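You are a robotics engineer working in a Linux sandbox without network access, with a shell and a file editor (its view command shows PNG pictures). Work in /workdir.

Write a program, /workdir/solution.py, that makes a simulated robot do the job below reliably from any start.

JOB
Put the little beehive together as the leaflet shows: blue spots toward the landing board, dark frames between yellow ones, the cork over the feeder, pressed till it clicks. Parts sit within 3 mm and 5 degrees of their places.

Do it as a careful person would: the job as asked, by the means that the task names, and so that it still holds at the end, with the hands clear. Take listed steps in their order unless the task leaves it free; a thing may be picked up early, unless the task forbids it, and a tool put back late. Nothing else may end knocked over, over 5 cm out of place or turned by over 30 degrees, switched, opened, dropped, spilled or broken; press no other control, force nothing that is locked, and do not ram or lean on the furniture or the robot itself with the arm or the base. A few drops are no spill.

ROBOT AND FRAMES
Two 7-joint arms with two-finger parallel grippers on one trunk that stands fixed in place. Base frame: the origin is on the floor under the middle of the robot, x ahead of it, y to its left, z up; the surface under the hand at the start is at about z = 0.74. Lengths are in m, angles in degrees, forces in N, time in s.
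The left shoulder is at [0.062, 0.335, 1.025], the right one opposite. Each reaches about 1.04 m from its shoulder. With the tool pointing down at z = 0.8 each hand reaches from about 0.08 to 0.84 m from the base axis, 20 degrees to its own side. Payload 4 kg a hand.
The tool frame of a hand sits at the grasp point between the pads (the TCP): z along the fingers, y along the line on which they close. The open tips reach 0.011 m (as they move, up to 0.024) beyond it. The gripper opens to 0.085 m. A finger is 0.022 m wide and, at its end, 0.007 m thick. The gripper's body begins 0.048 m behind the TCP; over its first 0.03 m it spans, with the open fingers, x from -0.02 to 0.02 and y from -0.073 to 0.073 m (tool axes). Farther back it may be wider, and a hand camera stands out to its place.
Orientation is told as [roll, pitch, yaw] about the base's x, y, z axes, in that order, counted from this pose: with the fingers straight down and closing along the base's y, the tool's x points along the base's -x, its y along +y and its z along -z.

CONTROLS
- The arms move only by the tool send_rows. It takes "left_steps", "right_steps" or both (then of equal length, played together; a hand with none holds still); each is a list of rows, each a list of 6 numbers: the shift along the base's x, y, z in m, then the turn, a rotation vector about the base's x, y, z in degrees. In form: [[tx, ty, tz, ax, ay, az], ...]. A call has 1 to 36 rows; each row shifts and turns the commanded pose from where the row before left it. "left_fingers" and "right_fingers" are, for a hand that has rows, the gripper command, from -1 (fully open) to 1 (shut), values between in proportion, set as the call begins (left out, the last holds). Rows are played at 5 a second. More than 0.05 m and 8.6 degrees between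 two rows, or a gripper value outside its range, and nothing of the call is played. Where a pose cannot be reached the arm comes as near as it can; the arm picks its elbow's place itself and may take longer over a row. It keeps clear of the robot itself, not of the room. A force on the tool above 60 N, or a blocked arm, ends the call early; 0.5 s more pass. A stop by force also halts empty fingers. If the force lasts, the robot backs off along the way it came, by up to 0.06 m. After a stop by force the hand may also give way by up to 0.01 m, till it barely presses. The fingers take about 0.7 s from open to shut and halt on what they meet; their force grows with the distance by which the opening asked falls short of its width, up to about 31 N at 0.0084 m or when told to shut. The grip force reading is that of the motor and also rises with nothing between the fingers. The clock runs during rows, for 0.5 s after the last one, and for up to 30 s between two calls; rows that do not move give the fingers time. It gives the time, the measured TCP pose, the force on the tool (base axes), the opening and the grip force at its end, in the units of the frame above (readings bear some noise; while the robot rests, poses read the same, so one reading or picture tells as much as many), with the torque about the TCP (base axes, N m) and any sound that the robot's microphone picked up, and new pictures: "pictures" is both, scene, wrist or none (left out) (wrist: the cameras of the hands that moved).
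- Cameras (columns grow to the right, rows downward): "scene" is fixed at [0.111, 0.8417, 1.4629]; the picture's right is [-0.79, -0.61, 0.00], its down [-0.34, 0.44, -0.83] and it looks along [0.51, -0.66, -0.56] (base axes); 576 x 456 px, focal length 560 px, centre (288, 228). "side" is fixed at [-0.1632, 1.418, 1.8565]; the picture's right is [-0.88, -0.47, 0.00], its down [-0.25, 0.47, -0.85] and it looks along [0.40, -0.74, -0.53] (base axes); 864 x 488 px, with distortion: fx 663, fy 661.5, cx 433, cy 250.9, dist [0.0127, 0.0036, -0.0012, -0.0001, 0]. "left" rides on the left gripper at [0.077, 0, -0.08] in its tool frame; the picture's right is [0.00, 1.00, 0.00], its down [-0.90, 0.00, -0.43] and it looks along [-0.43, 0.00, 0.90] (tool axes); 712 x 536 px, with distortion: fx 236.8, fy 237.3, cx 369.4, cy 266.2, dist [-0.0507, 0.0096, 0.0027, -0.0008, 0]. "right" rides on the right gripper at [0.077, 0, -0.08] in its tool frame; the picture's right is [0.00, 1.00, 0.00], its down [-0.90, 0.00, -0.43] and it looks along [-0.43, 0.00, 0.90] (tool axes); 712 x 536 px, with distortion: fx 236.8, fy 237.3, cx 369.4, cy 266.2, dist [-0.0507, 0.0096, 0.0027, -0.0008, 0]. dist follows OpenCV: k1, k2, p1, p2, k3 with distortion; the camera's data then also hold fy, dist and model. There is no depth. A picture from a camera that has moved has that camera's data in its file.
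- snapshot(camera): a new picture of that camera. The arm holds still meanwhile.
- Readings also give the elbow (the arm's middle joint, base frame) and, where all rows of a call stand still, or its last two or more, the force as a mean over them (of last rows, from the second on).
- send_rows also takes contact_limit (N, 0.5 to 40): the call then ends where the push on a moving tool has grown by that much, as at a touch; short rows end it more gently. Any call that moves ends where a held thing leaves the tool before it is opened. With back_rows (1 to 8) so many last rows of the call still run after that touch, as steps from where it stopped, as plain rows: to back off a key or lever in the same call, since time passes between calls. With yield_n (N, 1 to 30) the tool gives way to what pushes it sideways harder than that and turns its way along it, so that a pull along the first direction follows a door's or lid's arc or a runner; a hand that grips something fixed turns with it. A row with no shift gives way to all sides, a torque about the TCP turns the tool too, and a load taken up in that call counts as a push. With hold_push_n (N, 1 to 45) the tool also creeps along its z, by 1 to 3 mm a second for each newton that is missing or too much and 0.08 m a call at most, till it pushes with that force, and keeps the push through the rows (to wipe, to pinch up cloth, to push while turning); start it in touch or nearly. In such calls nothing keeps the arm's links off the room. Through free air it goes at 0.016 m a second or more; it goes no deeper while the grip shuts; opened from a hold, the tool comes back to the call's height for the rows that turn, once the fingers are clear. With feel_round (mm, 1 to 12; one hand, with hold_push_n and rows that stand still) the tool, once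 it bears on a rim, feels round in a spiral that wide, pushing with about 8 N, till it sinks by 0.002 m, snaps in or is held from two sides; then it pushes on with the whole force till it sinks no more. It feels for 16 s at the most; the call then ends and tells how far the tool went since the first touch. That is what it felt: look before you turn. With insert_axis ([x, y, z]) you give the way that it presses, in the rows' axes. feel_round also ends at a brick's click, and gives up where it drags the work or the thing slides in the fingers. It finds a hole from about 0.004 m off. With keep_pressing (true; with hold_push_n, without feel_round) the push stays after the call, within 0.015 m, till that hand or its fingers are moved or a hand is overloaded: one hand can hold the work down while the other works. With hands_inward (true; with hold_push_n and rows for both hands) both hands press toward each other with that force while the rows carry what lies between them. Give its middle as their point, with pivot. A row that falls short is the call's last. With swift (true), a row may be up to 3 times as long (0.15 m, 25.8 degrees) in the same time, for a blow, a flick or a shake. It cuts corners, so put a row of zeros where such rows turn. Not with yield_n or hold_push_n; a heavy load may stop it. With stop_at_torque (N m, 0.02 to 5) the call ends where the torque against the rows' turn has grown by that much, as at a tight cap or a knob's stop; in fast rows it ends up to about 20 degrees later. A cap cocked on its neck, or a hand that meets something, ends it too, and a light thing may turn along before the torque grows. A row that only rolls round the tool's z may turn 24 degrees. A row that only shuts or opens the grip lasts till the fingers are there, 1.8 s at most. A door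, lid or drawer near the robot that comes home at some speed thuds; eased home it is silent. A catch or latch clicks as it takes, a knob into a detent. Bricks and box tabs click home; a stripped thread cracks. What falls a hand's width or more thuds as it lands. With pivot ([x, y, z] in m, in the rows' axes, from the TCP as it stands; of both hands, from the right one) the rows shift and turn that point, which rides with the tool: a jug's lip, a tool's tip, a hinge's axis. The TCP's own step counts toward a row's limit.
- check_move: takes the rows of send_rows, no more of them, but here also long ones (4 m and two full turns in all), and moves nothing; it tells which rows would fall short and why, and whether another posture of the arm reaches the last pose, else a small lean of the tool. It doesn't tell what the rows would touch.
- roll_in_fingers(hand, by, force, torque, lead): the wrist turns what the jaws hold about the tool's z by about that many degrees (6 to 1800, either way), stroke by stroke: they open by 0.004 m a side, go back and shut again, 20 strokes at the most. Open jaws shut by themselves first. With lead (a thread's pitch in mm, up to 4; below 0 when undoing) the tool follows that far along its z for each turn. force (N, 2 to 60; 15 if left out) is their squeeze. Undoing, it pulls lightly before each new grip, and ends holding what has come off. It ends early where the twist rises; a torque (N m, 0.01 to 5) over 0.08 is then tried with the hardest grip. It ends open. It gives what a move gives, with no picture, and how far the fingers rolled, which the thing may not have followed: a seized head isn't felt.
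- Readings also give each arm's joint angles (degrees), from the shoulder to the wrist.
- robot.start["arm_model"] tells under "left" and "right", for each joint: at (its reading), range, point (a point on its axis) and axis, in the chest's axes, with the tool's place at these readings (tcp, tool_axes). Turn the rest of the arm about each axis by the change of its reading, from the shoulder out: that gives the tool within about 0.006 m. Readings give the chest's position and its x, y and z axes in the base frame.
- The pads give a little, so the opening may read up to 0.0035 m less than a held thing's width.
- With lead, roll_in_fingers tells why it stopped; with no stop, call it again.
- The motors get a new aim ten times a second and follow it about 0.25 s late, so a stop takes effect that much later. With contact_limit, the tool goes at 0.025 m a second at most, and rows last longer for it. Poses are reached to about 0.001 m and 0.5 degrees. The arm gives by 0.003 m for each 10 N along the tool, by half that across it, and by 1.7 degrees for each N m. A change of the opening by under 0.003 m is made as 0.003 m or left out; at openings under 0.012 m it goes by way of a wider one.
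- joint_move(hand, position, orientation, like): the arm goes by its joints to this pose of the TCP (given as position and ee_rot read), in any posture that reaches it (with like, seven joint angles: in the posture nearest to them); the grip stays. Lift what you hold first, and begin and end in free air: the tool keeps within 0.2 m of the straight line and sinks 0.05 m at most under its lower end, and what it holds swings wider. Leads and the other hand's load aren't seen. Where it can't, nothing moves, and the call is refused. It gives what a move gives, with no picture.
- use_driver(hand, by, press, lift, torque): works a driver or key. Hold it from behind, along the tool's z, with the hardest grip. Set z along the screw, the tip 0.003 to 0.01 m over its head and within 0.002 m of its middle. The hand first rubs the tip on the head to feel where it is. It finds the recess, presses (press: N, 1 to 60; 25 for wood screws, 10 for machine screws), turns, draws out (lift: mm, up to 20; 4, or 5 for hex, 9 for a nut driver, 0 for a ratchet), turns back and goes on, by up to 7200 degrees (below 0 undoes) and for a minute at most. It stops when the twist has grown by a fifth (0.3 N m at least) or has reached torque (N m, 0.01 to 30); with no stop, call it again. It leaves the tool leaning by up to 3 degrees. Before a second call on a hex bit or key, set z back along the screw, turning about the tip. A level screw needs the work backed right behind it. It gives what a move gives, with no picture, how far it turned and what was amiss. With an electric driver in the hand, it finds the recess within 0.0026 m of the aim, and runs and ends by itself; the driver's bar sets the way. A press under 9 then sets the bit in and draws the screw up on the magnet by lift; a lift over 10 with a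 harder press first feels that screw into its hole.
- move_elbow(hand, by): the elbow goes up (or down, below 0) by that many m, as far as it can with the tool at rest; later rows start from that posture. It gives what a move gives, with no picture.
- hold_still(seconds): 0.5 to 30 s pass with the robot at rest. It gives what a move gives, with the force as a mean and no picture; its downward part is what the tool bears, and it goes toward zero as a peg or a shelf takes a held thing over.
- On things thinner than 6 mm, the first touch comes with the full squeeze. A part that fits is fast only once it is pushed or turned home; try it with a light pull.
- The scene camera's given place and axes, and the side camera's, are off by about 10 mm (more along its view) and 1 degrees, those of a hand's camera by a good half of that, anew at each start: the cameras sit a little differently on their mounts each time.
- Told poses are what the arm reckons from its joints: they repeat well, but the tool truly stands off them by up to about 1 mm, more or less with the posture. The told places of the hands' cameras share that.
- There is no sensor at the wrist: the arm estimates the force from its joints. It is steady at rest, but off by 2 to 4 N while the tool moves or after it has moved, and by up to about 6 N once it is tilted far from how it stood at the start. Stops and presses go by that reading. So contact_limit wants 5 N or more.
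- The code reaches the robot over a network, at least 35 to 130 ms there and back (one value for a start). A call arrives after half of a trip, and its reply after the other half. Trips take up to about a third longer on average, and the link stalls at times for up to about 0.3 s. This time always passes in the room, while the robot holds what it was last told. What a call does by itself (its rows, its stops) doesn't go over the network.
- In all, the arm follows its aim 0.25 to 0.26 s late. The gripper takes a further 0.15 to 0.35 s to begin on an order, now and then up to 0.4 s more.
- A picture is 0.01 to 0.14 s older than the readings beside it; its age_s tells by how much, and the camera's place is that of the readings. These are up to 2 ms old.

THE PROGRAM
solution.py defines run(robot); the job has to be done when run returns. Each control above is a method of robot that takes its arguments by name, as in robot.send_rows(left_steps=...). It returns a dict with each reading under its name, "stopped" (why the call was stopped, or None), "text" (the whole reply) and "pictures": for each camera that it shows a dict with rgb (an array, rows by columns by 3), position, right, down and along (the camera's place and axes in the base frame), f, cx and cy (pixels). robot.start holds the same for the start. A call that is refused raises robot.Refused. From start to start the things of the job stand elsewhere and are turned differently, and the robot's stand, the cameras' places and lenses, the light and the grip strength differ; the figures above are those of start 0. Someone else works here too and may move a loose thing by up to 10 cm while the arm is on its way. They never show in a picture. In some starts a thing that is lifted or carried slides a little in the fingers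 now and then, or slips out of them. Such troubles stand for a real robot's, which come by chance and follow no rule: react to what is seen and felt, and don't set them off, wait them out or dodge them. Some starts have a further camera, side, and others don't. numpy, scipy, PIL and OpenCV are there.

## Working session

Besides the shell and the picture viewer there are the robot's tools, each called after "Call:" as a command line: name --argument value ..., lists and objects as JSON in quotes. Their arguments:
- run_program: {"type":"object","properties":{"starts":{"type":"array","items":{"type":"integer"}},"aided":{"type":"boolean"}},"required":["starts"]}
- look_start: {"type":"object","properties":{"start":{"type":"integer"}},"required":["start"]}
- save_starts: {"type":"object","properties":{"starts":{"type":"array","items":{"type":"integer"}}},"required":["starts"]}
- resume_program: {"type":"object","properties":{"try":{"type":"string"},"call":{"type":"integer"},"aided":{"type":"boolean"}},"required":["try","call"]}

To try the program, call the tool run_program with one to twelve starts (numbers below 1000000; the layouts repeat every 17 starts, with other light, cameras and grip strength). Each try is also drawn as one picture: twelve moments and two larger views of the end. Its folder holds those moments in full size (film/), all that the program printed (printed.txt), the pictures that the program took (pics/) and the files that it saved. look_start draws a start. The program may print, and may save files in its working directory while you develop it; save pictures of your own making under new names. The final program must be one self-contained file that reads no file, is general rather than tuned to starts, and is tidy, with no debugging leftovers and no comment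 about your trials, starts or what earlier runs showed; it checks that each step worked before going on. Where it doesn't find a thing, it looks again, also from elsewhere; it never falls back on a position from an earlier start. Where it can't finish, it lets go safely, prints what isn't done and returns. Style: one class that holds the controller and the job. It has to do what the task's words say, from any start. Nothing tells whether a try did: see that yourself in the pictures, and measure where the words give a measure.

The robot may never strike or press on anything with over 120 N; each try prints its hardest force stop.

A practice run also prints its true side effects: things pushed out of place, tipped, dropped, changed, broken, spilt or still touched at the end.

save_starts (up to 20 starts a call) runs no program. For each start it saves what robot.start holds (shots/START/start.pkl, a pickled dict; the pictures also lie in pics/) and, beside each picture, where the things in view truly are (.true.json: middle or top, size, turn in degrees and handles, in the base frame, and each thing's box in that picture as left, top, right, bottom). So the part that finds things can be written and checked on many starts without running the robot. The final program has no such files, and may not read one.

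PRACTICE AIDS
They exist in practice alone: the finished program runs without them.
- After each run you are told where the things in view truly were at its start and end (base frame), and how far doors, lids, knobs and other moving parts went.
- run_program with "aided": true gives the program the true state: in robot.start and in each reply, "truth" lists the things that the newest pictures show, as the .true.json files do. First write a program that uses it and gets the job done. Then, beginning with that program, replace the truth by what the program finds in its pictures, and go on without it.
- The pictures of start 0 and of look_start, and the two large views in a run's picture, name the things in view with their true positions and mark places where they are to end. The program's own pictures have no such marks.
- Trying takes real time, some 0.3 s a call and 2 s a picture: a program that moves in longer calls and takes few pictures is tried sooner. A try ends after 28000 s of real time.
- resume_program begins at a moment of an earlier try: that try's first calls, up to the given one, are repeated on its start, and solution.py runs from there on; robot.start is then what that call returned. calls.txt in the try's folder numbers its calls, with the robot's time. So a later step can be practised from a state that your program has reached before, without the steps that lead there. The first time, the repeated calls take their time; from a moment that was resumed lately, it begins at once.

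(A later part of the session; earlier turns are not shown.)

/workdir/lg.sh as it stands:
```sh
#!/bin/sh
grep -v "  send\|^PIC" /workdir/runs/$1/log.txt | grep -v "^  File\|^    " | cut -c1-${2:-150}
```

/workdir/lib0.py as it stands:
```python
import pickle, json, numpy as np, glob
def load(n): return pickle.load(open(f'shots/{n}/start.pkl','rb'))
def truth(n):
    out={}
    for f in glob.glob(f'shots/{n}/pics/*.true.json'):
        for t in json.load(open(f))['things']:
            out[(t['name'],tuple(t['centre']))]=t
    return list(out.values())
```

Call:
run_program --starts '[37,42,33,29,30,31]' --aided true

```text
start 37: the program ran to its end; ended at 201 s after 80 calls; force stops 0; side effects: hive slide is still touched; picture: runs/022_start37/film.png
truly, at the start (base frame, m): hive floor middle [0.677, 0.083, 0.756], turned 4.0 degrees; floor slide middle [0.422, 0.097, 0.752], turned -85.0 degrees; hive body middle [0.422, 0.408, 0.791], turned -94.0 degrees; honey frame middle [0.42, -0.067, 0.793], turned -90.0 degrees; brood frame middle [0.42, -0.152, 0.793], turned -90.0 degrees; brood frame middle [0.42, -0.277, 0.793], turned -90.0 degrees; honey frame middle [0.42, -0.235, 0.793], turned -90.0 degrees; queen excluder middle [0.42, -0.193, 0.794], turned -90.0 degrees; hive feeder middle [0.42, -0.109, 0.794], turned -90.0 degrees; inner cover middle [0.696, -0.123, 0.755], turned 29.0 degrees; hive roof middle [0.648, 0.32, 0.778], turned -86.0 degrees; feed cork middle [0.534, -0.295, 0.752], turned -50.0 degrees
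truly, at the end (base frame, m): hive floor middle [0.563, 0.095, 0.756], turned 3.0 degrees; floor slide middle [0.589, -0.06, 0.792], turned 3.0 degrees; hive body middle [0.422, 0.408, 0.791], turned -94.0 degrees; honey frame middle [0.42, -0.067, 0.793], turned -90.0 degrees; brood frame middle [0.42, -0.152, 0.793], turned -90.0 degrees; brood frame middle [0.42, -0.277, 0.793], turned -90.0 degrees; honey frame middle [0.42, -0.235, 0.793], turned -90.0 degrees; queen excluder middle [0.42, -0.193, 0.794], turned -90.0 degrees; hive feeder middle [0.42, -0.109, 0.794], turned -90.0 degrees; inner cover middle [0.78, -0.179, 0.755], turned -30.0 degrees; hive roof middle [0.648, 0.32, 0.778], turned -86.0 degrees; feed cork middle [0.534, -0.295, 0.752], turned -50.0 degrees

start 42: the program ran to its end; ended at 844 s after 423 calls; force stops 0; side effects: none; picture: runs/022_start42/film.png
truly, at the start (base frame, m): hive floor middle [0.715, 0.178, 0.756], turned -88.0 degrees; floor slide middle [0.513, 0.236, 0.752], turned -165.0 degrees; hive body middle [0.495, 0.498, 0.791], turned 17.0 degrees; honey frame middle [0.47, 0.033, 0.793], turned -90.0 degrees; brood frame middle [0.47, -0.052, 0.793], turned -90.0 degrees; brood frame middle [0.47, -0.177, 0.793], turned -90.0 degrees; honey frame middle [0.47, -0.135, 0.793], turned -90.0 degrees; queen excluder middle [0.47, -0.093, 0.794], turned -90.0 degrees; hive feeder middle [0.47, -0.009, 0.794], turned -90.0 degrees; inner cover middle [0.807, -0.109, 0.755], turned 100.0 degrees; hive roof middle [0.717, 0.498, 0.778], turned 94.0 degrees; feed cork middle [0.607, -0.078, 0.752], turned -58.0 degrees
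truly, at the end (base frame, m): hive floor middle [0.717, 0.215, 0.756], turned -99.0 degrees; floor slide middle [0.69, 0.202, 0.757], turned -99.0 degrees; hive body middle [0.714, 0.197, 0.818], turned -99.0 degrees; honey frame middle [0.712, 0.176, 0.818], turned -99.0 degrees; brood frame middle [0.715, 0.207, 0.818], turned -99.0 degrees; brood frame middle [0.721, 0.238, 0.818], turned -99.0 degrees; honey frame middle [0.726, 0.27, 0.818], turned -99.0 degrees; queen excluder middle [0.707, 0.151, 0.819], turned -100.0 degrees; hive feeder middle [0.702, 0.126, 0.819], turned -100.0 degrees; inner cover middle [0.714, 0.198, 0.879], turned -100.0 degrees; hive roof middle [0.714, 0.198, 0.9], turned 80.0 degrees; feed cork middle [0.702, 0.127, 0.882], turned -57.0 degrees
the honey frame 2 left the fingers

start 33: the program ran to its end; ended at 300 s after 118 calls; force stops 0; side effects: none; picture: runs/022_start33/film.png
truly, at the start (base frame, m): hive floor middle [0.672, 0.175, 0.756], turned 2.0 degrees; floor slide middle [0.368, 0.184, 0.752], turned 141.0 degrees; hive body middle [0.348, 0.462, 0.791], turned 91.0 degrees; honey frame middle [0.37, 0.033, 0.793], turned -90.0 degrees; brood frame middle [0.37, -0.052, 0.793], turned -90.0 degrees; brood frame middle [0.37, -0.177, 0.793], turned -90.0 degrees; honey frame middle [0.37, -0.135, 0.793], turned -90.0 degrees; queen excluder middle [0.37, -0.093, 0.794], turned -90.0 degrees; hive feeder middle [0.37, -0.009, 0.794], turned -90.0 degrees; inner cover middle [0.696, -0.045, 0.755], turned 57.0 degrees; hive roof middle [0.55, 0.452, 0.778], turned 110.0 degrees; feed cork middle [0.524, -0.106, 0.752], turned -108.0 degrees; leaflet middle [0.818, 0.517, 0.873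], turned -96.0 degrees
truly, at the end (base frame, m): hive floor middle [0.619, 0.252, 0.756], turned 3.0 degrees; floor slide middle [0.642, 0.19, 0.757], turned 3.0 degrees; hive body middle [0.638, 0.253, 0.818], turned 3.0 degrees; honey frame middle [0.37, 0.033, 0.793], turned -90.0 degrees; brood frame middle [0.37, -0.052, 0.793], turned -90.0 degrees; brood frame middle [0.37, -0.177, 0.793], turned -90.0 degrees; honey frame middle [0.37, -0.135, 0.793], turned -90.0 degrees; queen excluder middle [0.684, 0.251, 0.868], turned -176.0 degrees; hive feeder middle [0.71, 0.256, 0.819], turned -177.0 degrees; inner cover middle [0.693, -0.075, 0.755], turned 56.0 degrees; hive roof middle [0.55, 0.452, 0.778], turned 110.0 degrees; feed cork middle [0.524, -0.106, 0.752], turned -108.0 degrees; leaflet middle [0.821, 0.532, 0.873], turned -97.0 degrees; copper boiler middle [0.41, -0.84, 0.775], turned -90.0 degrees; copper column middle [0.55, -0.785, 0.765], turned -90.0 degrees
the cover left the fingers
the excluder left the fingers

start 29: the program ran to its end; ended at 685 s after 312 calls; force stops 0; side effects: none; picture: runs/022_start29/film.png
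truly, at the start (base frame, m): hive floor middle [0.605, 0.141, 0.756], turned -93.0 degrees; floor slide middle [0.374, 0.083, 0.752], turned -67.0 degrees; hive body middle [0.413, 0.324, 0.791], turned 93.0 degrees; honey frame middle [0.37, -0.067, 0.793], turned -90.0 degrees; brood frame middle [0.37, -0.152, 0.793], turned -90.0 degrees; brood frame middle [0.37, -0.277, 0.793], turned -90.0 degrees; honey frame middle [0.37, -0.235, 0.793], turned -90.0 degrees; queen excluder middle [0.37, -0.193, 0.794], turned -90.0 degrees; hive feeder middle [0.37, -0.109, 0.794], turned -90.0 degrees; inner cover middle [0.61, -0.161, 0.755], turned -18.0 degrees; hive roof middle [0.594, 0.427, 0.778], turned 96.0 degrees; feed cork middle [0.558, -0.351, 0.752], turned 127.0 degrees
truly, at the end (base frame, m): hive floor middle [0.607, 0.13, 0.756], turned -93.0 degrees; floor slide middle [0.581, 0.112, 0.757], turned -93.0 degrees; hive body middle [0.606, 0.112, 0.818], turned -93.0 degrees; honey frame middle [0.605, 0.091, 0.818], turned -93.0 degrees; brood frame middle [0.608, 0.154, 0.818], turned -93.0 degrees; brood frame middle [0.606, 0.122, 0.818], turned -94.0 degrees; honey frame middle [0.609, 0.186, 0.818], turned -93.0 degrees; queen excluder middle [0.603, 0.066, 0.819], turned -93.0 degrees; hive feeder middle [0.602, 0.04, 0.819], turned -94.0 degrees; inner cover middle [0.606, 0.112, 0.879], turned -93.0 degrees; hive roof middle [0.606, 0.113, 0.9], turned 87.0 degrees; feed cork middle [0.602, 0.041, 0.882], turned 119.0 degrees

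start 30: the program ran to its end; ended at 655 s after 273 calls; force stops 0; side effects: none; picture: runs/022_start30/film.png
truly, at the start (base frame, m): hive floor middle [0.661, 0.097, 0.756], turned -74.0 degrees; floor slide middle [0.416, 0.092, 0.752], turned -11.0 degrees; hive body middle [0.443, 0.388, 0.791], turned 32.0 degrees; honey frame middle [0.42, -0.117, 0.793], turned -90.0 degrees; brood frame middle [0.42, -0.202, 0.793], turned -90.0 degrees; brood frame middle [0.42, -0.327, 0.793], turned -90.0 degrees; honey frame middle [0.42, -0.285, 0.793], turned -90.0 degrees; queen excluder middle [0.42, -0.243, 0.794], turned -90.0 degrees; hive feeder middle [0.42, -0.159, 0.794], turned -90.0 degrees; inner cover middle [0.731, -0.199, 0.755], turned -4.0 degrees; hive roof middle [0.68, 0.443, 0.778], turned -100.0 degrees; feed cork middle [0.562, -0.276, 0.752], turned 111.0 degrees; leaflet middle [0.904, 0.303, 0.873], turned -94.0 degrees
truly, at the end (base frame, m): hive floor middle [0.62, 0.145, 0.756], turned -75.0 degrees; floor slide middle [0.601, 0.121, 0.757], turned -75.0 degrees; hive body middle [0.625, 0.128, 0.818], turned -75.0 degrees; honey frame middle [0.605, 0.2, 0.818], turned -75.0 degrees; brood frame middle [0.621, 0.137, 0.818], turned -75.0 degrees; brood frame middle [0.614, 0.169, 0.818], turned 105.0 degrees; honey frame middle [0.63, 0.106, 0.818], turned -75.0 degrees; queen excluder middle [0.637, 0.083, 0.819], turned -75.0 degrees; hive feeder middle [0.644, 0.059, 0.819], turned -75.0 degrees; inner cover middle [0.624, 0.127, 0.879], turned -75.0 degrees; hive roof middle [0.624, 0.128, 0.9], turned -75.0 degrees; feed cork middle [0.643, 0.058, 0.882], turned 108.0 degrees

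start 31: the program ran to its end; ended at 236 s after 93 calls; force stops 0; side effects: none; picture: runs/022_start31/film.png
truly, at the start (base frame, m): hive floor middle [0.633, 0.159, 0.756], turned -93.0 degrees; floor slide middle [0.454, 0.143, 0.752], turned -93.0 degrees; hive body middle [0.437, 0.366, 0.791], turned 95.0 degrees; honey frame middle [0.42, -0.017, 0.793], turned -90.0 degrees; brood frame middle [0.42, -0.102, 0.793], turned -90.0 degrees; brood frame middle [0.42, -0.227, 0.793], turned -90.0 degrees; honey frame middle [0.42, -0.185, 0.793], turned -90.0 degrees; queen excluder middle [0.42, -0.143, 0.794], turned -90.0 degrees; hive feeder middle [0.42, -0.059, 0.794], turned -90.0 degrees; inner cover middle [0.647, -0.113, 0.755], turned -69.0 degrees; hive roof middle [0.653, 0.462, 0.778], turned -68.0 degrees; feed cork middle [0.511, -0.26, 0.752], turned 174.0 degrees
truly, at the end (base frame, m): hive floor middle [0.634, 0.159, 0.756], turned -93.0 degrees; floor slide middle [0.609, 0.141, 0.757], turned -93.0 degrees; hive body middle [0.633, 0.14, 0.818], turned -93.0 degrees; honey frame middle [0.42, -0.017, 0.793], turned -90.0 degrees; brood frame middle [0.42, -0.102, 0.793], turned -90.0 degrees; brood frame middle [0.42, -0.227, 0.793], turned -90.0 degrees; honey frame middle [0.42, -0.185, 0.793], turned -90.0 degrees; queen excluder middle [0.42, -0.143, 0.794], turned -90.0 degrees; hive feeder middle [0.628, 0.068, 0.819], turned -93.0 degrees; inner cover middle [0.647, -0.113, 0.755], turned -69.0 degrees; hive roof middle [0.653, 0.462, 0.778], turned -68.0 degrees; feed cork middle [0.511, -0.26, 0.752], turned 174.0 degrees; leaflet middle [0.893, 0.338, 0.873], turned -91.0 degrees
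```

```bash
cd /workdir; for s in 37 33 31; do echo "#### $s"; ./lg.sh 022_start$s 130 | tail -22; done
```

```text
#### 37
  look rack g 0.00 s 0.00 chg [0.0 0.0 0.0 | 0.0 0.0 0.0] 
  held cover True chg [0.4 -0.1 0.2 | -0.0 0.4 0.1] err [0.1 -0.2 0.1 | -0.0 0.2 0.1]
  LOWER high 0.6
SITE [574.3 99.5 739.3 | 0.0 0.0 4.2] False []
  look floor g 0.99 s 0.88 chg [0.1 0.2 0.0 | 0.0 0.0 -0.1] err [-1.1 0.5 -0.7 | 0.0 0.0 0.1]
  look floor g 1.00 s 0.57 chg [-0.2 -0.4 0.0 | 0.0 0.0 0.1] err [-1.3 0.1 -0.7 | 0.0 0.0 0.1]
  look floor g 0.99 s 0.89 chg [6.3 -2.8 0.0 | 0.0 0.0 -0.8] err [-0.6 1.3 -0.7 | 0.0 0.0 0.3]
SITE [580.8 97.2 739.3 | 0.0 0.0 3.3] True []
== take slide right cost 0.0 [0.0 -92.5 28.0 | 0.0 0.0 -90.0]
  look slide g 0.95 s 1.00 chg [-0.4 0.2 0.0 | 0.0 0.0 0.3] err [-0.4 -0.4 -0.7 | 0.0 0.0 0.3]
  look slide g 0.93 s 0.83 chg [0.3 0.0 0.0 | 0.0 0.0 0.0] err [-0.2 -0.3 -0.7 | 0.0 0.0 0.4]
  look floor g 1.00 s 0.32 chg [0.8 -1.5 0.0 | 0.0 0.0 0.2] err [0.2 -0.2 -0.7 | 0.0 0.0 0.5]
  held slide True chg [0.1 0.0 0.5 | 0.0 -0.1 0.1] err [-0.5 0.3 -0.1 | 0.0 -0.4 0.3]
  look floor g 1.00 s 0.23 chg [1.5 -0.8 0.0 | 0.0 0.0 0.1] err [0.9 0.5 -0.7 | 0.0 0.0 0.4]
  held slide True chg [0.1 0.0 -0.0 | -0.0 0.1 -0.0] err [0.5 0.5 0.1 | -0.0 -0.3 0.1]
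  look floor g 0.00 s 0.00 chg [-0.0 0.0 0.0 | 0.0 0.0 -0.0] err [-0.6 1.3 -0.7 | 0.0 0.0 0.3]
  held slide True chg [-0.1 -0.0 -0.0 | -0.0 -0.0 0.0] err [0.2 0.4 0.1 | -0.0 -0.3 0.3]
!!! TROUBLE the floor is not where it was
=== after trouble  (call 80)
Traceback (most recent call last):
RuntimeError: the floor is not where it was

#### 33
== take feeder left cost 3.0 [0.0 5.8 35.9 | 0.0 14.0 90.0]
  look feeder g 0.80 s 0.84 chg [-0.3 0.4 0.0 | 0.0 0.0 0.0] err [-0.6 -0.0 -1.0 | 0.0 0.0 -0.2]
  look body g 0.99 s 0.92 chg [-0.2 0.4 0.0 | 0.0 0.0 -0.0] err [-0.3 0.1 -1.0 | 0.0 0.0 0.4]
  held feeder True chg [-0.0 0.0 -0.0 | 0.0 0.0 -0.0] err [0.5 -0.2 -1.0 | -0.2 0.2 -0.4]
  look body g 0.76 s 0.59 chg [0.4 -0.1 0.0 | 0.0 0.0 -0.3] err [0.1 0.0 -1.0 | 0.0 0.0 0.2]
  held feeder True chg [0.0 0.0 0.0 | 0.0 0.0 0.0] err [-0.0 0.1 -1.8 | 0.1 0.0 0.5]
  LOWER high 0.7
  CHECK feeder g 0.71 s 0.95 [0.1 -1.1 -0.9 | -0.4 0.5 -0.5] base g 0.95 s 0.93 err [-0.1 0.1 -1.9 | -0.4 0.5 -0.1]
=== INSTALL excluder  (call 109)
== take excluder left cost 0.4 [0.0 0.0 33.9 | 0.0 0.0 90.0]
  look excluder g 0.78 s 0.94 chg [-0.1 1.5 0.0 | 0.0 0.0 -0.1] err [-0.6 1.2 -1.0 | 0.0 0.0 0.0]
  look body g 0.97 s 0.98 chg [0.0 -0.0 0.0 | 0.0 0.0 -0.1] err [-0.0 -0.2 -1.0 | 0.0 0.0 0.4]
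  held excluder True chg [-0.1 -0.7 -2.4 | 2.9 0.1 -0.3] err [0.2 0.1 3.6 | 2.9 -0.0 -0.6]
!!! TROUBLE the excluder left the fingers
=== after trouble  (call 118)
=== INSTALL excluder  (call 118)
== take excluder left cost inf [0.0 0.0 33.9 | 0.0 0.0 90.0]
!!! TROUBLE there is no grip for the excluder
=== after trouble  (call 118)
Traceback (most recent call last):
RuntimeError: there is no grip for the excluder

#### 31
  look floor g 0.95 s 0.79 chg [-1.6 -1.6 0.0 | 0.0 0.0 -0.1] err [-0.2 -0.6 -0.1 | 0.0 0.0 -0.1]
  held body True chg [-0.0 -1.2 -2.1 | -0.6 -0.1 0.2] err [-0.2 -1.4 0.2 | -0.6 -0.1 0.5]
  look floor g 0.80 s 0.39 chg [-0.2 0.0 0.0 | 0.0 0.0 -0.2] err [-0.4 -0.5 -0.1 | 0.0 0.0 -0.3]
  held body True chg [-0.1 -0.4 0.2 | -0.2 0.1 0.0] err [-1.3 -1.1 0.5 | -0.4 -0.0 0.1]
  LOWER high -0.1
  CHECK body g 0.97 s 0.97 [-0.4 -0.7 0.2 | -0.4 -0.0 -0.1] base g 0.63 s 0.37 err [-0.3 -1.2 0.1 | -0.4 -0.0 -0.4]
=== INSTALL feeder  (call 69)
== take feeder left cost 2.0 [0.0 0.0 33.9 | 0.0 0.0 90.0]
  look feeder g 0.75 s 0.93 chg [0.8 1.2 0.0 | 0.0 0.0 -0.2] err [0.1 1.2 -0.1 | 0.0 0.0 -0.1]
  look feeder g 0.74 s 0.84 chg [-0.1 -0.5 0.0 | 0.0 0.0 0.1] err [-0.0 0.7 -0.1 | 0.0 0.0 0.0]
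  look body g 0.93 s 0.92 chg [0.7 0.4 0.0 | 0.0 0.0 -0.0] err [0.4 -0.8 -0.1 | 0.0 0.0 -0.4]
  held feeder True chg [0.0 0.0 0.0 | 0.0 0.0 0.0] err [-0.6 0.8 0.1 | -0.1 -0.1 -0.4]
  look body g 0.87 s 0.80 chg [-0.3 -0.5 0.0 | 0.0 0.0 -0.2] err [0.1 -1.3 -0.1 | 0.0 0.0 -0.7]
  held feeder True chg [0.0 -0.0 0.0 | 0.0 0.0 0.0] err [0.3 1.1 -0.1 | -0.1 -0.1 -0.4]
  LOWER high 0.4
  CHECK feeder g 0.58 s 0.93 [-0.2 1.0 -0.2 | 0.2 -0.4 -0.0] base g 0.96 s 0.93 err [-0.3 1.2 -0.2 | 0.2 -0.4 -0.5]
  CHECK feeder g 0.59 s 0.94 [-0.1 0.9 -0.1 | 0.1 -0.6 0.0] base g 0.93 s 0.90 err [-0.2 1.1 -0.2 | 0.1 -0.6 -0.5]
!!! TROUBLE the feeder is not in its place
=== after trouble  (call 93)
Traceback (most recent call last):
RuntimeError: the feeder is not in its place
```

```bash
cd /workdir; grep -A16 "INSTALL excluder  (call 109" runs/022_start33/log.txt | cut -c1-260; echo; grep -B9 -A2 "left the fingers" runs/022_start33/log.txt | head -14| cut -c1-260; echo;  grep -B9 -A9 "TROUBLE" runs/022_start42/log.txt | cut -c1-260; ./lg.sh 022_start42 100 | grep "LOWER\|CHECK\|INSTALL\|take"
```

```text
=== INSTALL excluder  (call 109)
== take excluder left cost 0.4 [0.0 0.0 33.9 | 0.0 0.0 90.0]
  send l 15 0.026000000000000002  [370.6 -94.4 885.2 | -0.2 0.1 -179.8] F [0.1, 1.0, 0.1] g 0.0259 J [63, 38, 16, 84, -11, 60, -45]  
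PIC 34 left [370.6 -94.4 885.2 | -0.2 0.1 -179.8] t 282.0
  look excluder g 0.78 s 0.94 chg [-0.1 1.5 0.0 | 0.0 0.0 -0.1] err [-0.6 1.2 -1.0 | 0.0 0.0 0.0]
  send l 2 None  [369.2 -94.2 875.1 | -0.1 0.1 -179.8] F [0.3, 0.8, 1.0] g 0.0259 J [63, 39, 16, 85, -11, 58, -45]  
  send l 15 None {'contact_limit': 8} [369.0 -94.2 849.3 | -0.2 0.1 -179.8] F [1.7, 0.6, 2.1] g 0.0259 J [63, 41, 15, 86, -12, 54, -44]  
  send l 3 0  [369.1 -94.2 849.4 | 0.2 -0.3 -179.8] F [0.0, 0.1, 2.1] g 0.008 J [62, 41, 15, 87, -12, 54, -44]  
  send l 9 None  [369.3 -93.7 929.6 | 0.2 -0.3 -179.8] F [0.6, 0.3, -2.8] g 0.008 J [64, 35, 17, 81, -11, 66, -45]  
  send l 28 None  [682.2 300.8 983.0 | -0.1 0.0 93.7] F [0.0, -0.5, 0.0] g 0.008 J [3, 47, 2, 46, -1, 86, 84]  
PIC 35 left [682.2 300.8 983.0 | -0.1 0.0 93.7] t 298.3
  look body g 0.97 s 0.98 chg [0.0 -0.0 0.0 | 0.0 0.0 -0.1] err [-0.0 -0.2 -1.0 | 0.0 0.0 0.4]
  held excluder True chg [-0.1 -0.7 -2.4 | 2.9 0.1 -0.3] err [0.2 0.1 3.6 | 2.9 -0.0 -0.6]
  send l 4 None  [682.3 258.3 985.8 | 0.2 3.0 93.7] F [-0.6, 0.4, 0.7] g 0.0 J [5, 48, 0, 45, -3, 87, 82] stopped in row 4 (left hand): the held thing left the tool; the commanded pose is now the  
!!! TROUBLE the excluder left the fingers
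=== after trouble  (call 118)
=== INSTALL excluder  (call 118)

  look cover g 0.86 s 1.00 chg [0.3 -0.5 0.0 | 0.0 0.0 0.0] err [0.0 -0.5 -1.0 | 0.0 0.0 -0.1]
  send r 5 None  [693.8 -50.5 815.9 | -0.1 13.9 -123.2] F [-1.5, 0.0, -1.6] g 0.04 J [7, 61, -33, 59, 25, 55, 23]  
PIC 12 right [693.8 -50.5 815.9 | -0.1 13.9 -123.2] t 93.8
  look cover g 0.86 s 0.68 chg [-0.0 0.0 0.0 | 0.0 0.0 -0.1] err [0.0 -0.5 -1.0 | 0.0 0.0 -0.3]
  send r 2 None  [693.6 -50.1 805.6 | -0.2 14.0 -123.2] F [-1.1, 1.1, 0.0] g 0.04 J [7, 62, -32, 60, 25, 53, 23]  
  send r 14 None {'contact_limit': 8} [693.7 -50.8 780.8 | -0.2 14.0 -123.2] F [-3.1, 1.4, -0.7] g 0.04 J [7, 63, -32, 61, 25, 51, 23]  
  send r 3 0  [693.8 -50.9 781.0 | -0.1 14.0 -123.2] F [-3.3, 0.8, -0.6] g 0.016 J [7, 63, -32, 61, 25, 51, 23]  
  send r 4 None  [693.6 -50.4 795.7 | -0.2 14.0 -123.2] F [-2.1, -0.3, -4.0] g 0.016 J [7, 62, -32, 60, 25, 52, 23]  
  send r 6 None  [696.9 -143.4 795.1 | 0.3 14.0 -120.2] F [-0.4, 0.8, -0.8] g 0.0 J [-4, 61, -36, 66, 27, 51, 32] stopped in row 5 (right hand): the held thing left the tool; the commanded pose is now the 
!!! TROUBLE the cover left the fingers
=== after trouble  (call 33)
=== INSTALL slide  (call 33)
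--
  send l 2 None  [369.2 -94.2 875.1 | -0.1 0.1 -179.8] F [0.3, 0.8, 1.0] g 0.0259 J [63, 39, 16, 85, -11, 58, -45]  

=== INSTALL honey frame 2  (call 221)
== take honey frame 2 left cost 2.5 [0.0 5.8 35.9 | 0.0 14.0 90.0]
  send l 9 0.026000000000000002  [463.9 33.2 886.5 | 0.0 14.3 -180.0] F [0.2, -0.4, 1.3] g 0.0265 J [54, 30, 17, 102, 2, 38, -41]  
PIC 42 left [463.9 33.2 886.5 | 0.0 14.3 -180.0] t 454.5
  look honey frame 2 g 1.00 s 0.94 chg [-0.6 1.2 0.0 | 0.0 0.0 -0.1] err [-0.5 0.9 -0.4 | 0.0 0.0 -0.1]
  send l 2 None  [463.5 33.0 876.7 | 0.0 14.3 -180.0] F [0.7, 0.4, 1.2] g 0.0265 J [53, 30, 16, 103, 2, 37, -41]  
  send l 14 None {'contact_limit': 8} [463.5 33.1 851.8 | 0.0 14.3 -180.0] F [0.5, 0.7, 0.0] g 0.0265 J [53, 33, 16, 105, 1, 33, -41]  
  send l 3 0  [463.5 33.0 851.9 | -0.4 14.0 179.9] F [0.9, -1.1, 0.2] g 0.008 J [53, 33, 16, 104, 1, 34, -41]  
  send l 9 None  [464.0 32.7 900.7 | -0.3 14.0 179.9] F [0.2, -0.3, -0.6] g 0.0 J [54, 28, 17, 101, 2, 41, -41] stopped in row 5 (left hand): the held thing left the tool; the commanded pose is now the  
!!! TROUBLE the honey frame 2 left the fingers
=== after trouble  (call 227)
=== INSTALL honey frame 2  (call 227)
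== take honey frame 2 left cost 2.5 [0.0 5.8 35.9 | 0.0 14.0 90.0]
  send l 2 0.026000000000000002  [463.9 33.1 886.4 | -0.1 14.2 180.0] F [-0.8, 0.0, 0.2] g 0.026 J [53, 30, 16, 102, 2, 38, -41]  
PIC 43 left [463.9 33.1 886.4 | -0.1 14.2 180.0] t 464.0
  look honey frame 2 g 0.61 s 0.94 chg [3.2 2.5 0.0 | 0.0 0.0 -0.1] err [0.1 -4.3 5.6 | 0.0 0.0 -0.1]
  send l 5 0.026000000000000002  [373.8 32.9 887.0 | 0.0 14.3 -180.0] F [1.0, -1.0, -0.4] g 0.026 J [66, 23, 19, 114, 6, 35, -53]  
PIC 44 left [373.8 32.9 887.0 | 0.0 14.3 -180.0] t 465.9
  look honey frame 2 g 0.68 s 0.94 chg [3.0 4.8 0.0 | 0.0 0.0 -0.0] err [-0.2 -2.0 5.6 | 0.0 0.0 -0.1]
=== INSTALL slide  (call 23)
== take slide left cost 0.6 [0.0 -92.5 28.0 | 0.0 0.0 -90.0]
  CHECK slide g 0.76 s 0.55 [-0.7 -0.7 -2.1 | -0.7 -1.3 0.1] base g 1.00 s 0.39 err [0.8 -0.1 -2.5 |
=== INSTALL body  (call 57)
== take body left cost 0.6 [0.0 -61.0 108.9 | 0.0 0.0 180.0]
  LOWER high 0.9
  CHECK body g 0.93 s 0.98 [0.1 0.2 0.2 | -0.2 0.0 0.0] base g 0.63 s 0.37 err [0.3 -0.1 -0.2 | -0.2
=== INSTALL feeder  (call 77)
== take feeder left cost 2.5 [0.0 5.8 35.9 | 0.0 14.0 90.0]
  LOWER high 4.9
  CHECK feeder g 0.68 s 0.86 [-0.2 0.8 -0.2 | 0.4 -0.2 -0.2] base g 0.98 s 0.87 err [0.3 0.0 -0.6 | 
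=== INSTALL excluder  (call 138)
== take excluder left cost 0.5 [0.0 5.8 35.9 | 0.0 14.0 90.0]
  LOWER high 6.4
  CHECK excluder g 0.73 s 0.90 [-1.9 -0.2 -0.3 | 0.1 0.3 -0.2] base g 0.97 s 0.85 err [-0.2 0.4 -0.7
=== INSTALL honey frame 1  (call 200)
== take honey frame 1 left cost 2.5 [0.0 5.8 35.9 | 0.0 14.0 90.0]
  LOWER high 0.2
  CHECK honey frame 1 g 0.85 s 0.94 [-0.3 0.6 0.7 | 0.3 -0.4 0.1] base g 0.99 s 0.94 err [-0.5 0.3 0
=== INSTALL honey frame 2  (call 221)
== take honey frame 2 left cost 2.5 [0.0 5.8 35.9 | 0.0 14.0 90.0]
=== INSTALL honey frame 2  (call 227)
== take honey frame 2 left cost 2.5 [0.0 5.8 35.9 | 0.0 14.0 90.0]
  LOWER high 2.4
  CHECK honey frame 2 g 0.94 s 0.94 [0.3 -0.8 -0.1 | 0.2 -0.0 0.0] base g 0.90 s 0.82 err [-0.6 0.2 
=== INSTALL brood frame 1  (call 252)
== take brood frame 1 left cost 0.5 [0.0 5.8 35.9 | 0.0 14.0 90.0]
  LOWER high 0.8
  CHECK brood frame 1 g 0.83 s 0.84 [-0.4 0.6 0.4 | -0.6 0.0 0.1] base g 0.92 s 0.81 err [-0.1 0.3 -
=== INSTALL brood frame 2  (call 272)
== take brood frame 2 left cost 0.5 [0.0 5.8 35.9 | 0.0 14.0 90.0]
  LOWER high 4.5
  CHECK brood frame 2 g 0.87 s 0.94 [-0.5 0.8 0.0 | -0.1 -0.2 -0.1] base g 0.93 s 0.81 err [-0.7 0.6
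=== INSTALL cover  (call 332)
== take cover right cost 4.3 [-10.0 4.0 34.6 | 0.0 14.0 90.0]
  LOWER high -0.2
== take cover left cost 1.2 [0.0 0.0 40.0 | 0.0 0.0 0.0]
  LOWER high 0.1
  CHECK cover g 0.91 s 0.87 [-0.2 -0.6 0.1 | -0.1 0.1 -0.1] base g 0.50 s 0.10 err [0.7 0.1 -0.4 | -
=== INSTALL cork  (call 376)
== take cork left cost 0.4 [-5.6 0.0 36.2 | 0.0 14.0 180.0]
  LOWER high 2.0
  CHECK cork g 0.76 s 0.75 [0.0 -0.0 0.3 | 0.5 0.2 -0.1] base g 0.86 s 0.58 err [-0.4 -0.8 -0.8 | 0.
=== INSTALL roof  (call 401)
== take roof left cost 6.3 [0.0 0.0 84.9 | 0.0 0.0 0.0]
  LOWER high 0.4
  CHECK roof g 0.94 s 0.91 [-0.2 0.8 0.2 | 0.3 0.0 -0.0] base g 0.00 s 0.00 err [-0.4 0.7 -0.2 | 0.3
```

View /workdir/runs/022_start33/film.png

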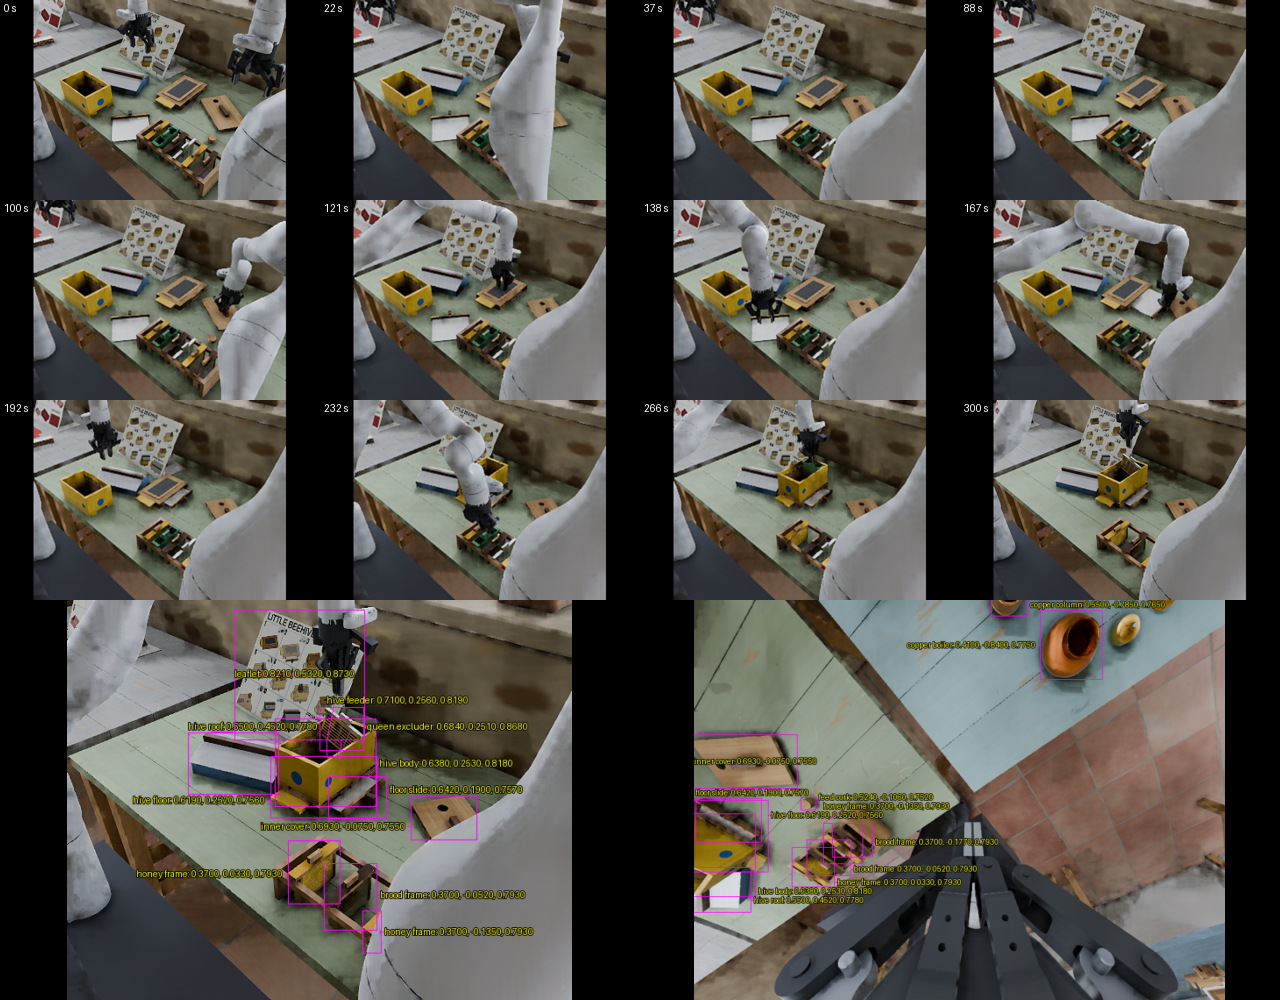

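```bash
cd /workdir; sed -n '/INSTALL slide  (call 33/,/INSTALL feeder/p' runs/022_start33/log.txt | cut -c1-175 | tail -62; cat > t_tr.py <<'E'
import sys,pickle,glob
from dev import *
run=sys.argv[1]; names=sys.argv[2].split(',')
last={}
for f in sorted(glob.glob(f'runs/{run}/p0*.pkl')+glob.glob(f'runs/{run}/p1*.pkl')):
    d=pickle.load(open(f,'rb'))
    for t in d['truth'] or []:
        if any(n in t['name'] for n in names):
            k=t['name']; v=np.r_[np.array(t['centre'])*1e3,t['yaw'],t.get('tilt',0)]
            if k not in last or abs(v-last[k]).max()>1.5: print(f[-7:-4],k,v.round(1)); last[k]=v
E
python t_tr.py 022_start33 slide,leaflet,"hive floor"
```

```text
PIC 17 left [412.2 236.5 801.3 | 0.1 0.1 -129.2] t 140.2
  look slide g 0.69 s 0.35 chg [0.4 0.1 0.0 | 0.0 0.0 -0.0] err [-0.1 0.6 -1.0 | 0.0 0.0 -0.3]
  send l 2 None  [411.8 236.5 791.9 | 0.1 0.1 -129.2] F [0.3, 0.4, 1.8] g 0.0355 J [4, 33, -15, 121, 18, 28, -83]  
  send l 14 None {'contact_limit': 8} [411.4 236.6 767.2 | 0.1 0.1 -129.2] F [0.4, 1.0, 1.0] g 0.0355 J [6, 36, -13, 122, 20, 23, -84]  
  send l 3 0  [411.5 236.6 767.4 | 0.1 0.1 -129.2] F [0.8, -0.3, 1.0] g 0.0141 J [6, 36, -13, 122, 20, 23, -84]  
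  send l 10 None  [411.5 236.2 857.1 | 0.2 0.2 -129.2] F [-0.9, 1.8, -1.6] g 0.0141 J [-1, 25, -20, 118, 14, 40, -79]  
  send l 33 None  [470.8 164.8 937.0 | -0.1 0.0 93.1] F [-0.2, 0.6, -1.6] g 0.0141 J [-15, 38, -60, 95, 35, 68, 33]  
PIC 18 left [470.8 164.8 937.0 | -0.1 0.0 93.1] t 157.1
  look floor g 0.98 s 0.95 chg [0.1 0.4 0.0 | 0.0 0.0 0.0] err [-0.6 0.1 -1.0 | 0.0 0.0 -0.2]
  held slide True chg [-0.2 -0.6 -2.7 | -2.0 0.1 0.0] err [-0.1 -0.0 -2.7 | -2.0 0.0 0.1]
  send l 14 None  [651.3 -14.6 807.6 | -0.4 -2.1 92.8] F [-1.2, 2.0, -0.9] g 0.0141 J [20, 72, -46, 37, 45, 82, 41]  
PIC 19 left [651.3 -14.6 807.6 | -0.4 -2.1 92.8] t 160.9
  look floor g 0.00 s 0.00 chg [-0.0 0.0 0.0 | 0.0 0.0 0.0] err [-0.6 0.1 -1.0 | 0.0 0.0 -0.2]
  held slide True chg [0.1 -0.0 0.4 | 0.3 -0.1 -0.0] err [0.1 0.7 1.7 | 0.3 -0.3 -0.2]
  send l 5 None  [652.3 -15.4 781.5 | -0.2 -1.5 92.7] F [-3.7, 1.4, 9.9] g 0.0141 J [19, 73, -45, 39, 45, 79, 41]  
  send l 17 None {'contact_limit': 12} [651.1 9.0 776.7 | -1.5 -1.6 92.3] F [-1.3, -4.9, 13.2] g 0.0147 J [16, 71, -46, 47, 47, 75, 39]  
  send l 5 None {'contact_limit': 12} [651.1 16.0 774.2 | -0.2 -2.0 92.9] F [-2.4, -5.3, 13.1] g 0.0157 J [15, 72, -46, 45, 46, 77, 40]  
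PIC 20 left [651.1 16.0 774.2 | -0.2 -2.0 92.9] t 168.8
  look floor g 0.00 s 0.00 chg [-0.0 0.0 0.0 | 0.0 0.0 0.0] err [1.2 -22.1 -1.0 | 0.0 0.0 -3.2]
  held slide True chg [0.5 -1.6 -4.8 | -2.1 0.2 -0.4] err [-0.2 -1.4 2.3 | -1.8 0.1 0.5]
  send l 37 None {'contact_limit': 12} [649.2 34.7 766.1 | 0.9 -4.3 93.6] F [-1.2, 2.2, 2.7] g 0.0141 J [15, 72, -45, 45, 46, 78, 40] stopped in row 7 (left hand): the force o
  send l 31 None {'contact_limit': 12} [646.0 120.8 771.8 | 0.0 -3.7 93.3] F [-1.5, 1.1, -2.8] g 0.0141 J [4, 67, -44, 61, 46, 70, 41]  
  send l 3 0.0211  [645.8 121.3 772.3 | 0.0 -3.7 93.3] F [0.5, 1.3, 0.0] g 0.0211 J [4, 66, -44, 61, 46, 70, 41]  
  send l 5 None  [646.2 120.7 806.4 | 0.0 -3.7 93.3] F [-0.8, 1.9, -0.4] g 0.0211 J [4, 64, -46, 59, 46, 74, 41]  
  send l 1 None  [646.3 120.8 806.1 | 0.0 -3.7 93.3] F [-0.8, 2.0, -0.1] g 0.0211 J [4, 64, -46, 59, 46, 74, 41]  
PIC 21 left [646.3 120.8 806.1 | 0.0 -3.7 93.3] t 182.5
  send l 5 None  [646.8 211.0 845.3 | 0.0 -3.7 93.3] F [-0.3, 0.5, 0.8] g 0.0211 J [-7, 59, -47, 65, 44, 74, 48]  
PIC 22 left [646.8 211.0 845.3 | 0.0 -3.7 93.3] t 184.3
  CHECK slide g 0.77 s 0.30 [-0.8 2.1 0.3 | -0.1 0.0 0.7] base g 0.56 s 0.48 err [-0.4 0.7 -0.7 | -0.1 0.0 -0.5]
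=== INSTALL body  (call 69)
== take body left cost 0.4 [0.0 -61.0 108.9 | 0.0 0.0 180.0]
  send l 26 0.03  [454.9 417.5 961.9 | 0.2 -0.1 -89.3] F [0.7, 0.8, -1.4] g 0.0301 J [-23, 19, -14, 101, 5, 61, -83]  
PIC 23 left [454.9 417.5 961.9 | 0.2 -0.1 -89.3] t 192.4
  look body g 0.97 s 0.98 chg [-0.6 -0.0 0.0 | 0.0 0.0 0.0] err [-0.3 -0.2 -1.0 | 0.0 0.0 -0.4]
  send l 5 None  [409.9 462.3 882.2 | 0.2 -0.2 -89.3] F [0.3, 1.3, -0.7] g 0.0301 J [-31, 22, -13, 114, 7, 44, -76]  
PIC 24 left [409.9 462.3 882.2 | 0.2 -0.2 -89.3] t 194.4
  look body g 0.99 s 0.69 chg [-0.3 -0.5 0.0 | 0.0 0.0 0.0] err [-0.6 -0.7 -1.0 | 0.0 0.0 -0.4]
  send l 2 None  [410.4 461.2 872.2 | 0.1 -0.2 -89.3] F [-0.7, 2.4, 1.0] g 0.0301 J [-31, 23, -13, 115, 7, 43, -77]  
  send l 14 None {'contact_limit': 8} [409.4 462.1 846.8 | 0.2 -0.1 -89.3] F [0.5, 2.5, -0.6] g 0.0301 J [-30, 26, -12, 116, 8, 38, -78]  
  send l 3 0  [409.3 462.0 847.5 | 0.1 -0.1 -89.3] F [-0.9, 2.3, 1.1] g 0.0061 J [-30, 26, -12, 116, 8, 38, -78]  
  send l 4 None  [409.6 462.5 861.2 | 0.1 0.0 -89.4] F [0.8, 1.4, -4.0] g 0.0061 J [-30, 24, -12, 116, 8, 41, -77]  
  send l 26 None  [599.7 330.5 975.0 | 0.2 0.1 -176.8] F [-0.2, 1.7, -4.7] g 0.0061 J [-18, 39, -35, 71, 21, 76, -18]  
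PIC 25 left [599.7 330.5 975.0 | 0.2 0.1 -176.8] t 208.7
  look floor g 0.93 s 0.80 chg [-1.7 40.7 0.0 | 0.0 0.0 0.6] err [-0.3 -0.6 -1.0 | 0.0 0.0 -0.6]
  held body True chg [0.1 -1.6 -6.2 | -0.8 0.1 0.1] err [-0.3 -1.6 0.7 | -1.0 0.0 0.3]
  MOVED slide [639.9 214.2 744.0 | 0.0 0.0 3.5] [636.2 254.8 744.0 | 0.0 0.0 4.0] err [-1.3 41.4 -1.0 | 0.0 0.0 0.0]
  MOVED body [596.5 391.0 865.9 | -0.2 -0.1 3.2] [596.7 389.4 859.7 | -1.0 0.0 3.3] err [-0.3 -1.6 0.7 | -1.0 0.0 0.3]
  send l 11 None  [641.2 191.4 910.3 | -0.7 0.2 -176.8] F [-0.9, 0.8, -2.6] g 0.0061 J [0, 49, -32, 62, 25, 75, -32]  
PIC 26 left [641.2 191.4 910.3 | -0.7 0.2 -176.8] t 212.8
  look floor g 0.97 s 0.32 chg [0.1 0.5 0.0 | 0.0 0.0 0.1] err [-0.2 -0.1 -1.0 | 0.0 0.0 -0.5]
  held body True chg [0.1 -0.5 0.2 | -0.3 -0.1 -0.1] err [0.4 -0.4 -0.8 | -0.4 -0.2 0.1]
  send l 4 None  [640.9 190.8 893.7 | -1.0 0.3 -176.8] F [-1.1, 1.5, -2.1] g 0.0061 J [0, 50, -31, 64, 26, 72, -33]  
  send l 15 None {'contact_limit': 5} [640.9 191.4 879.4 | -1.1 0.3 -176.7] F [-1.2, 0.8, -1.0] g 0.0061 J [0, 51, -30, 65, 26, 70, -33] stopped in row 15 (left hand): the for
  LOWER high -0.3
  send l 3 0.0131  [640.9 191.4 879.4 | -1.1 0.3 -176.6] F [-0.7, 0.7, -0.2] g 0.0128 J [0, 51, -30, 65, 26, 70, -33]  
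  send l 5 None  [641.5 191.4 914.5 | -1.1 0.3 -176.7] F [-0.6, 1.2, -1.6] g 0.0128 J [0, 49, -30, 62, 24, 75, -32]  
  send l 5 None  [596.6 146.4 994.6 | -1.1 0.3 -176.7] F [-0.5, 1.4, -0.6] g 0.0128 J [5, 41, -31, 61, 21, 83, -36]  
PIC 27 left [596.6 146.4 994.6 | -1.1 0.3 -176.7] t 224.6
  send l 5 None  [596.7 237.3 1044.9 | -1.1 0.3 -176.6] F [-1.5, -0.5, -0.4] g 0.0128 J [-5, 37, -33, 60, 20, 88, -26]  
PIC 28 left [596.7 237.3 1044.9 | -1.1 0.3 -176.6] t 226.4
  CHECK body g 0.99 s 1.00 [0.4 -0.6 -0.4 | -0.1 0.0 -0.1] base g 0.86 s 0.42 err [-0.0 -0.3 -1.4 | -0.1 0.0 0.4]
=== INSTALL feeder  (call 89)
001 hive floor [672. 175. 756.   2.   0.]
001 floor slide [368. 184. 752. 141.   0.]
006 leaflet [818. 517. 873. -96.   0.]
015 hive floor [623. 211. 756.   3.   0.]
018 floor slide [467. 233. 922.   3.   0.]
019 floor slide [648.  54. 795.   3.   2.]
020 hive floor [619. 232. 756.   6.   0.]
020 floor slide [648.  85. 762.   2.   6.]
021 hive floor [619. 252. 756.   4.   0.]
021 floor slide [642. 190. 757.   4.   0.]
021 leaflet [821. 532. 873. -97.   0.]
```

```bash
cd /workdir; cat t_slides.py; python t_slides.py 022 020 017 018 019 2>&1 | cut -c1-200 | head -70
```

```text
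from dev import *
from devrun import nums
import sys
for run in sorted(glob.glob('runs/*')):
    if not any(run.startswith('runs/'+a) for a in sys.argv[1:]): continue
    out=[]
    for f in sorted(glob.glob(run+'/p[0-9]*.pkl')):
        d=pickle.load(open(f,'rb')); L=d['state'].get('load')
        if not L or not d['truth'] or L.hand!=d['hand']: continue
        at=pose_of(*d['reading'][L.hand+'_position'],*d['reading'][L.hand+'_ee_rot'])
        g=min(grips_of(L.name),key=lambda g:apart(inverse(g.at),L.grip)[0]*1e3+apart(inverse(g.at),L.grip)[1])
        P=at@inverse(g.at); bx=shape_of(L.name).boxes; c=carry(P,(bx[...,0].min(0)+bx[...,1].max(0))/2)
        ts=[t for t in d['truth'] if NM.get(t['name'])==L.name.rstrip(' 12')]
        if not ts: continue
        t=min(ts,key=lambda t:np.linalg.norm(t['centre']-c)); e=(t['centre']-c)*1e3@level(at,0)[:3,:3]
        if abs(e).max()>2.2 or t['tilt']>1: out.append('%s %s %s t%d'%(f[-7:-4],L.name[:5],e.round(0).astype(int),t['tilt']))
    print(run[5:],' | '.join(out))
017_start22 
018_start22 
019_start22 
020_start23 019 slide [ 0 -1  3] t0 | 020 slide [ 0 -1  3] t0 | 025 body [-2  1  2] t0 | 031 feede [2 1 2] t0 | 032 feede [2 1 3] t2 | 039 exclu [0 1 2] t5
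020_start24 
020_start25 
020_start26 062 brood [ 0  0 -1] t4
020_start27 026 feede [0 1 1] t2
020_start28 035 feede [ 1 -1  0] t2 | 045 honey [0 0 1] t3 | 055 brood [0 0 1] t2
022_start29 035 exclu [ 1  1 -5] t0 | 040 honey [-1  1 -4] t0
022_start30 016 slide [  0   0 -11] t8 | 017 slide [ 0  0 -9] t7 | 018 slide [ 0  0 -9] t0
022_start31 
022_start33 019 slide [0 0 1] t2 | 020 slide [0 0 2] t6 | 025 body [-1  0 -5] t1 | 026 body [ 0  1 -5] t0 | 035 exclu [-1  0 -6] t0
022_start37 
022_start42 028 feede [ 0  0 -4] t0 | 029 feede [ 0  0 -4] t0 | 057 brood [-1  0 -4] t1 | 066 cover [ 0  0 -5] t0 | 070 cork [0 0 0] t2 | 071 cork [0 0 0] t2
```

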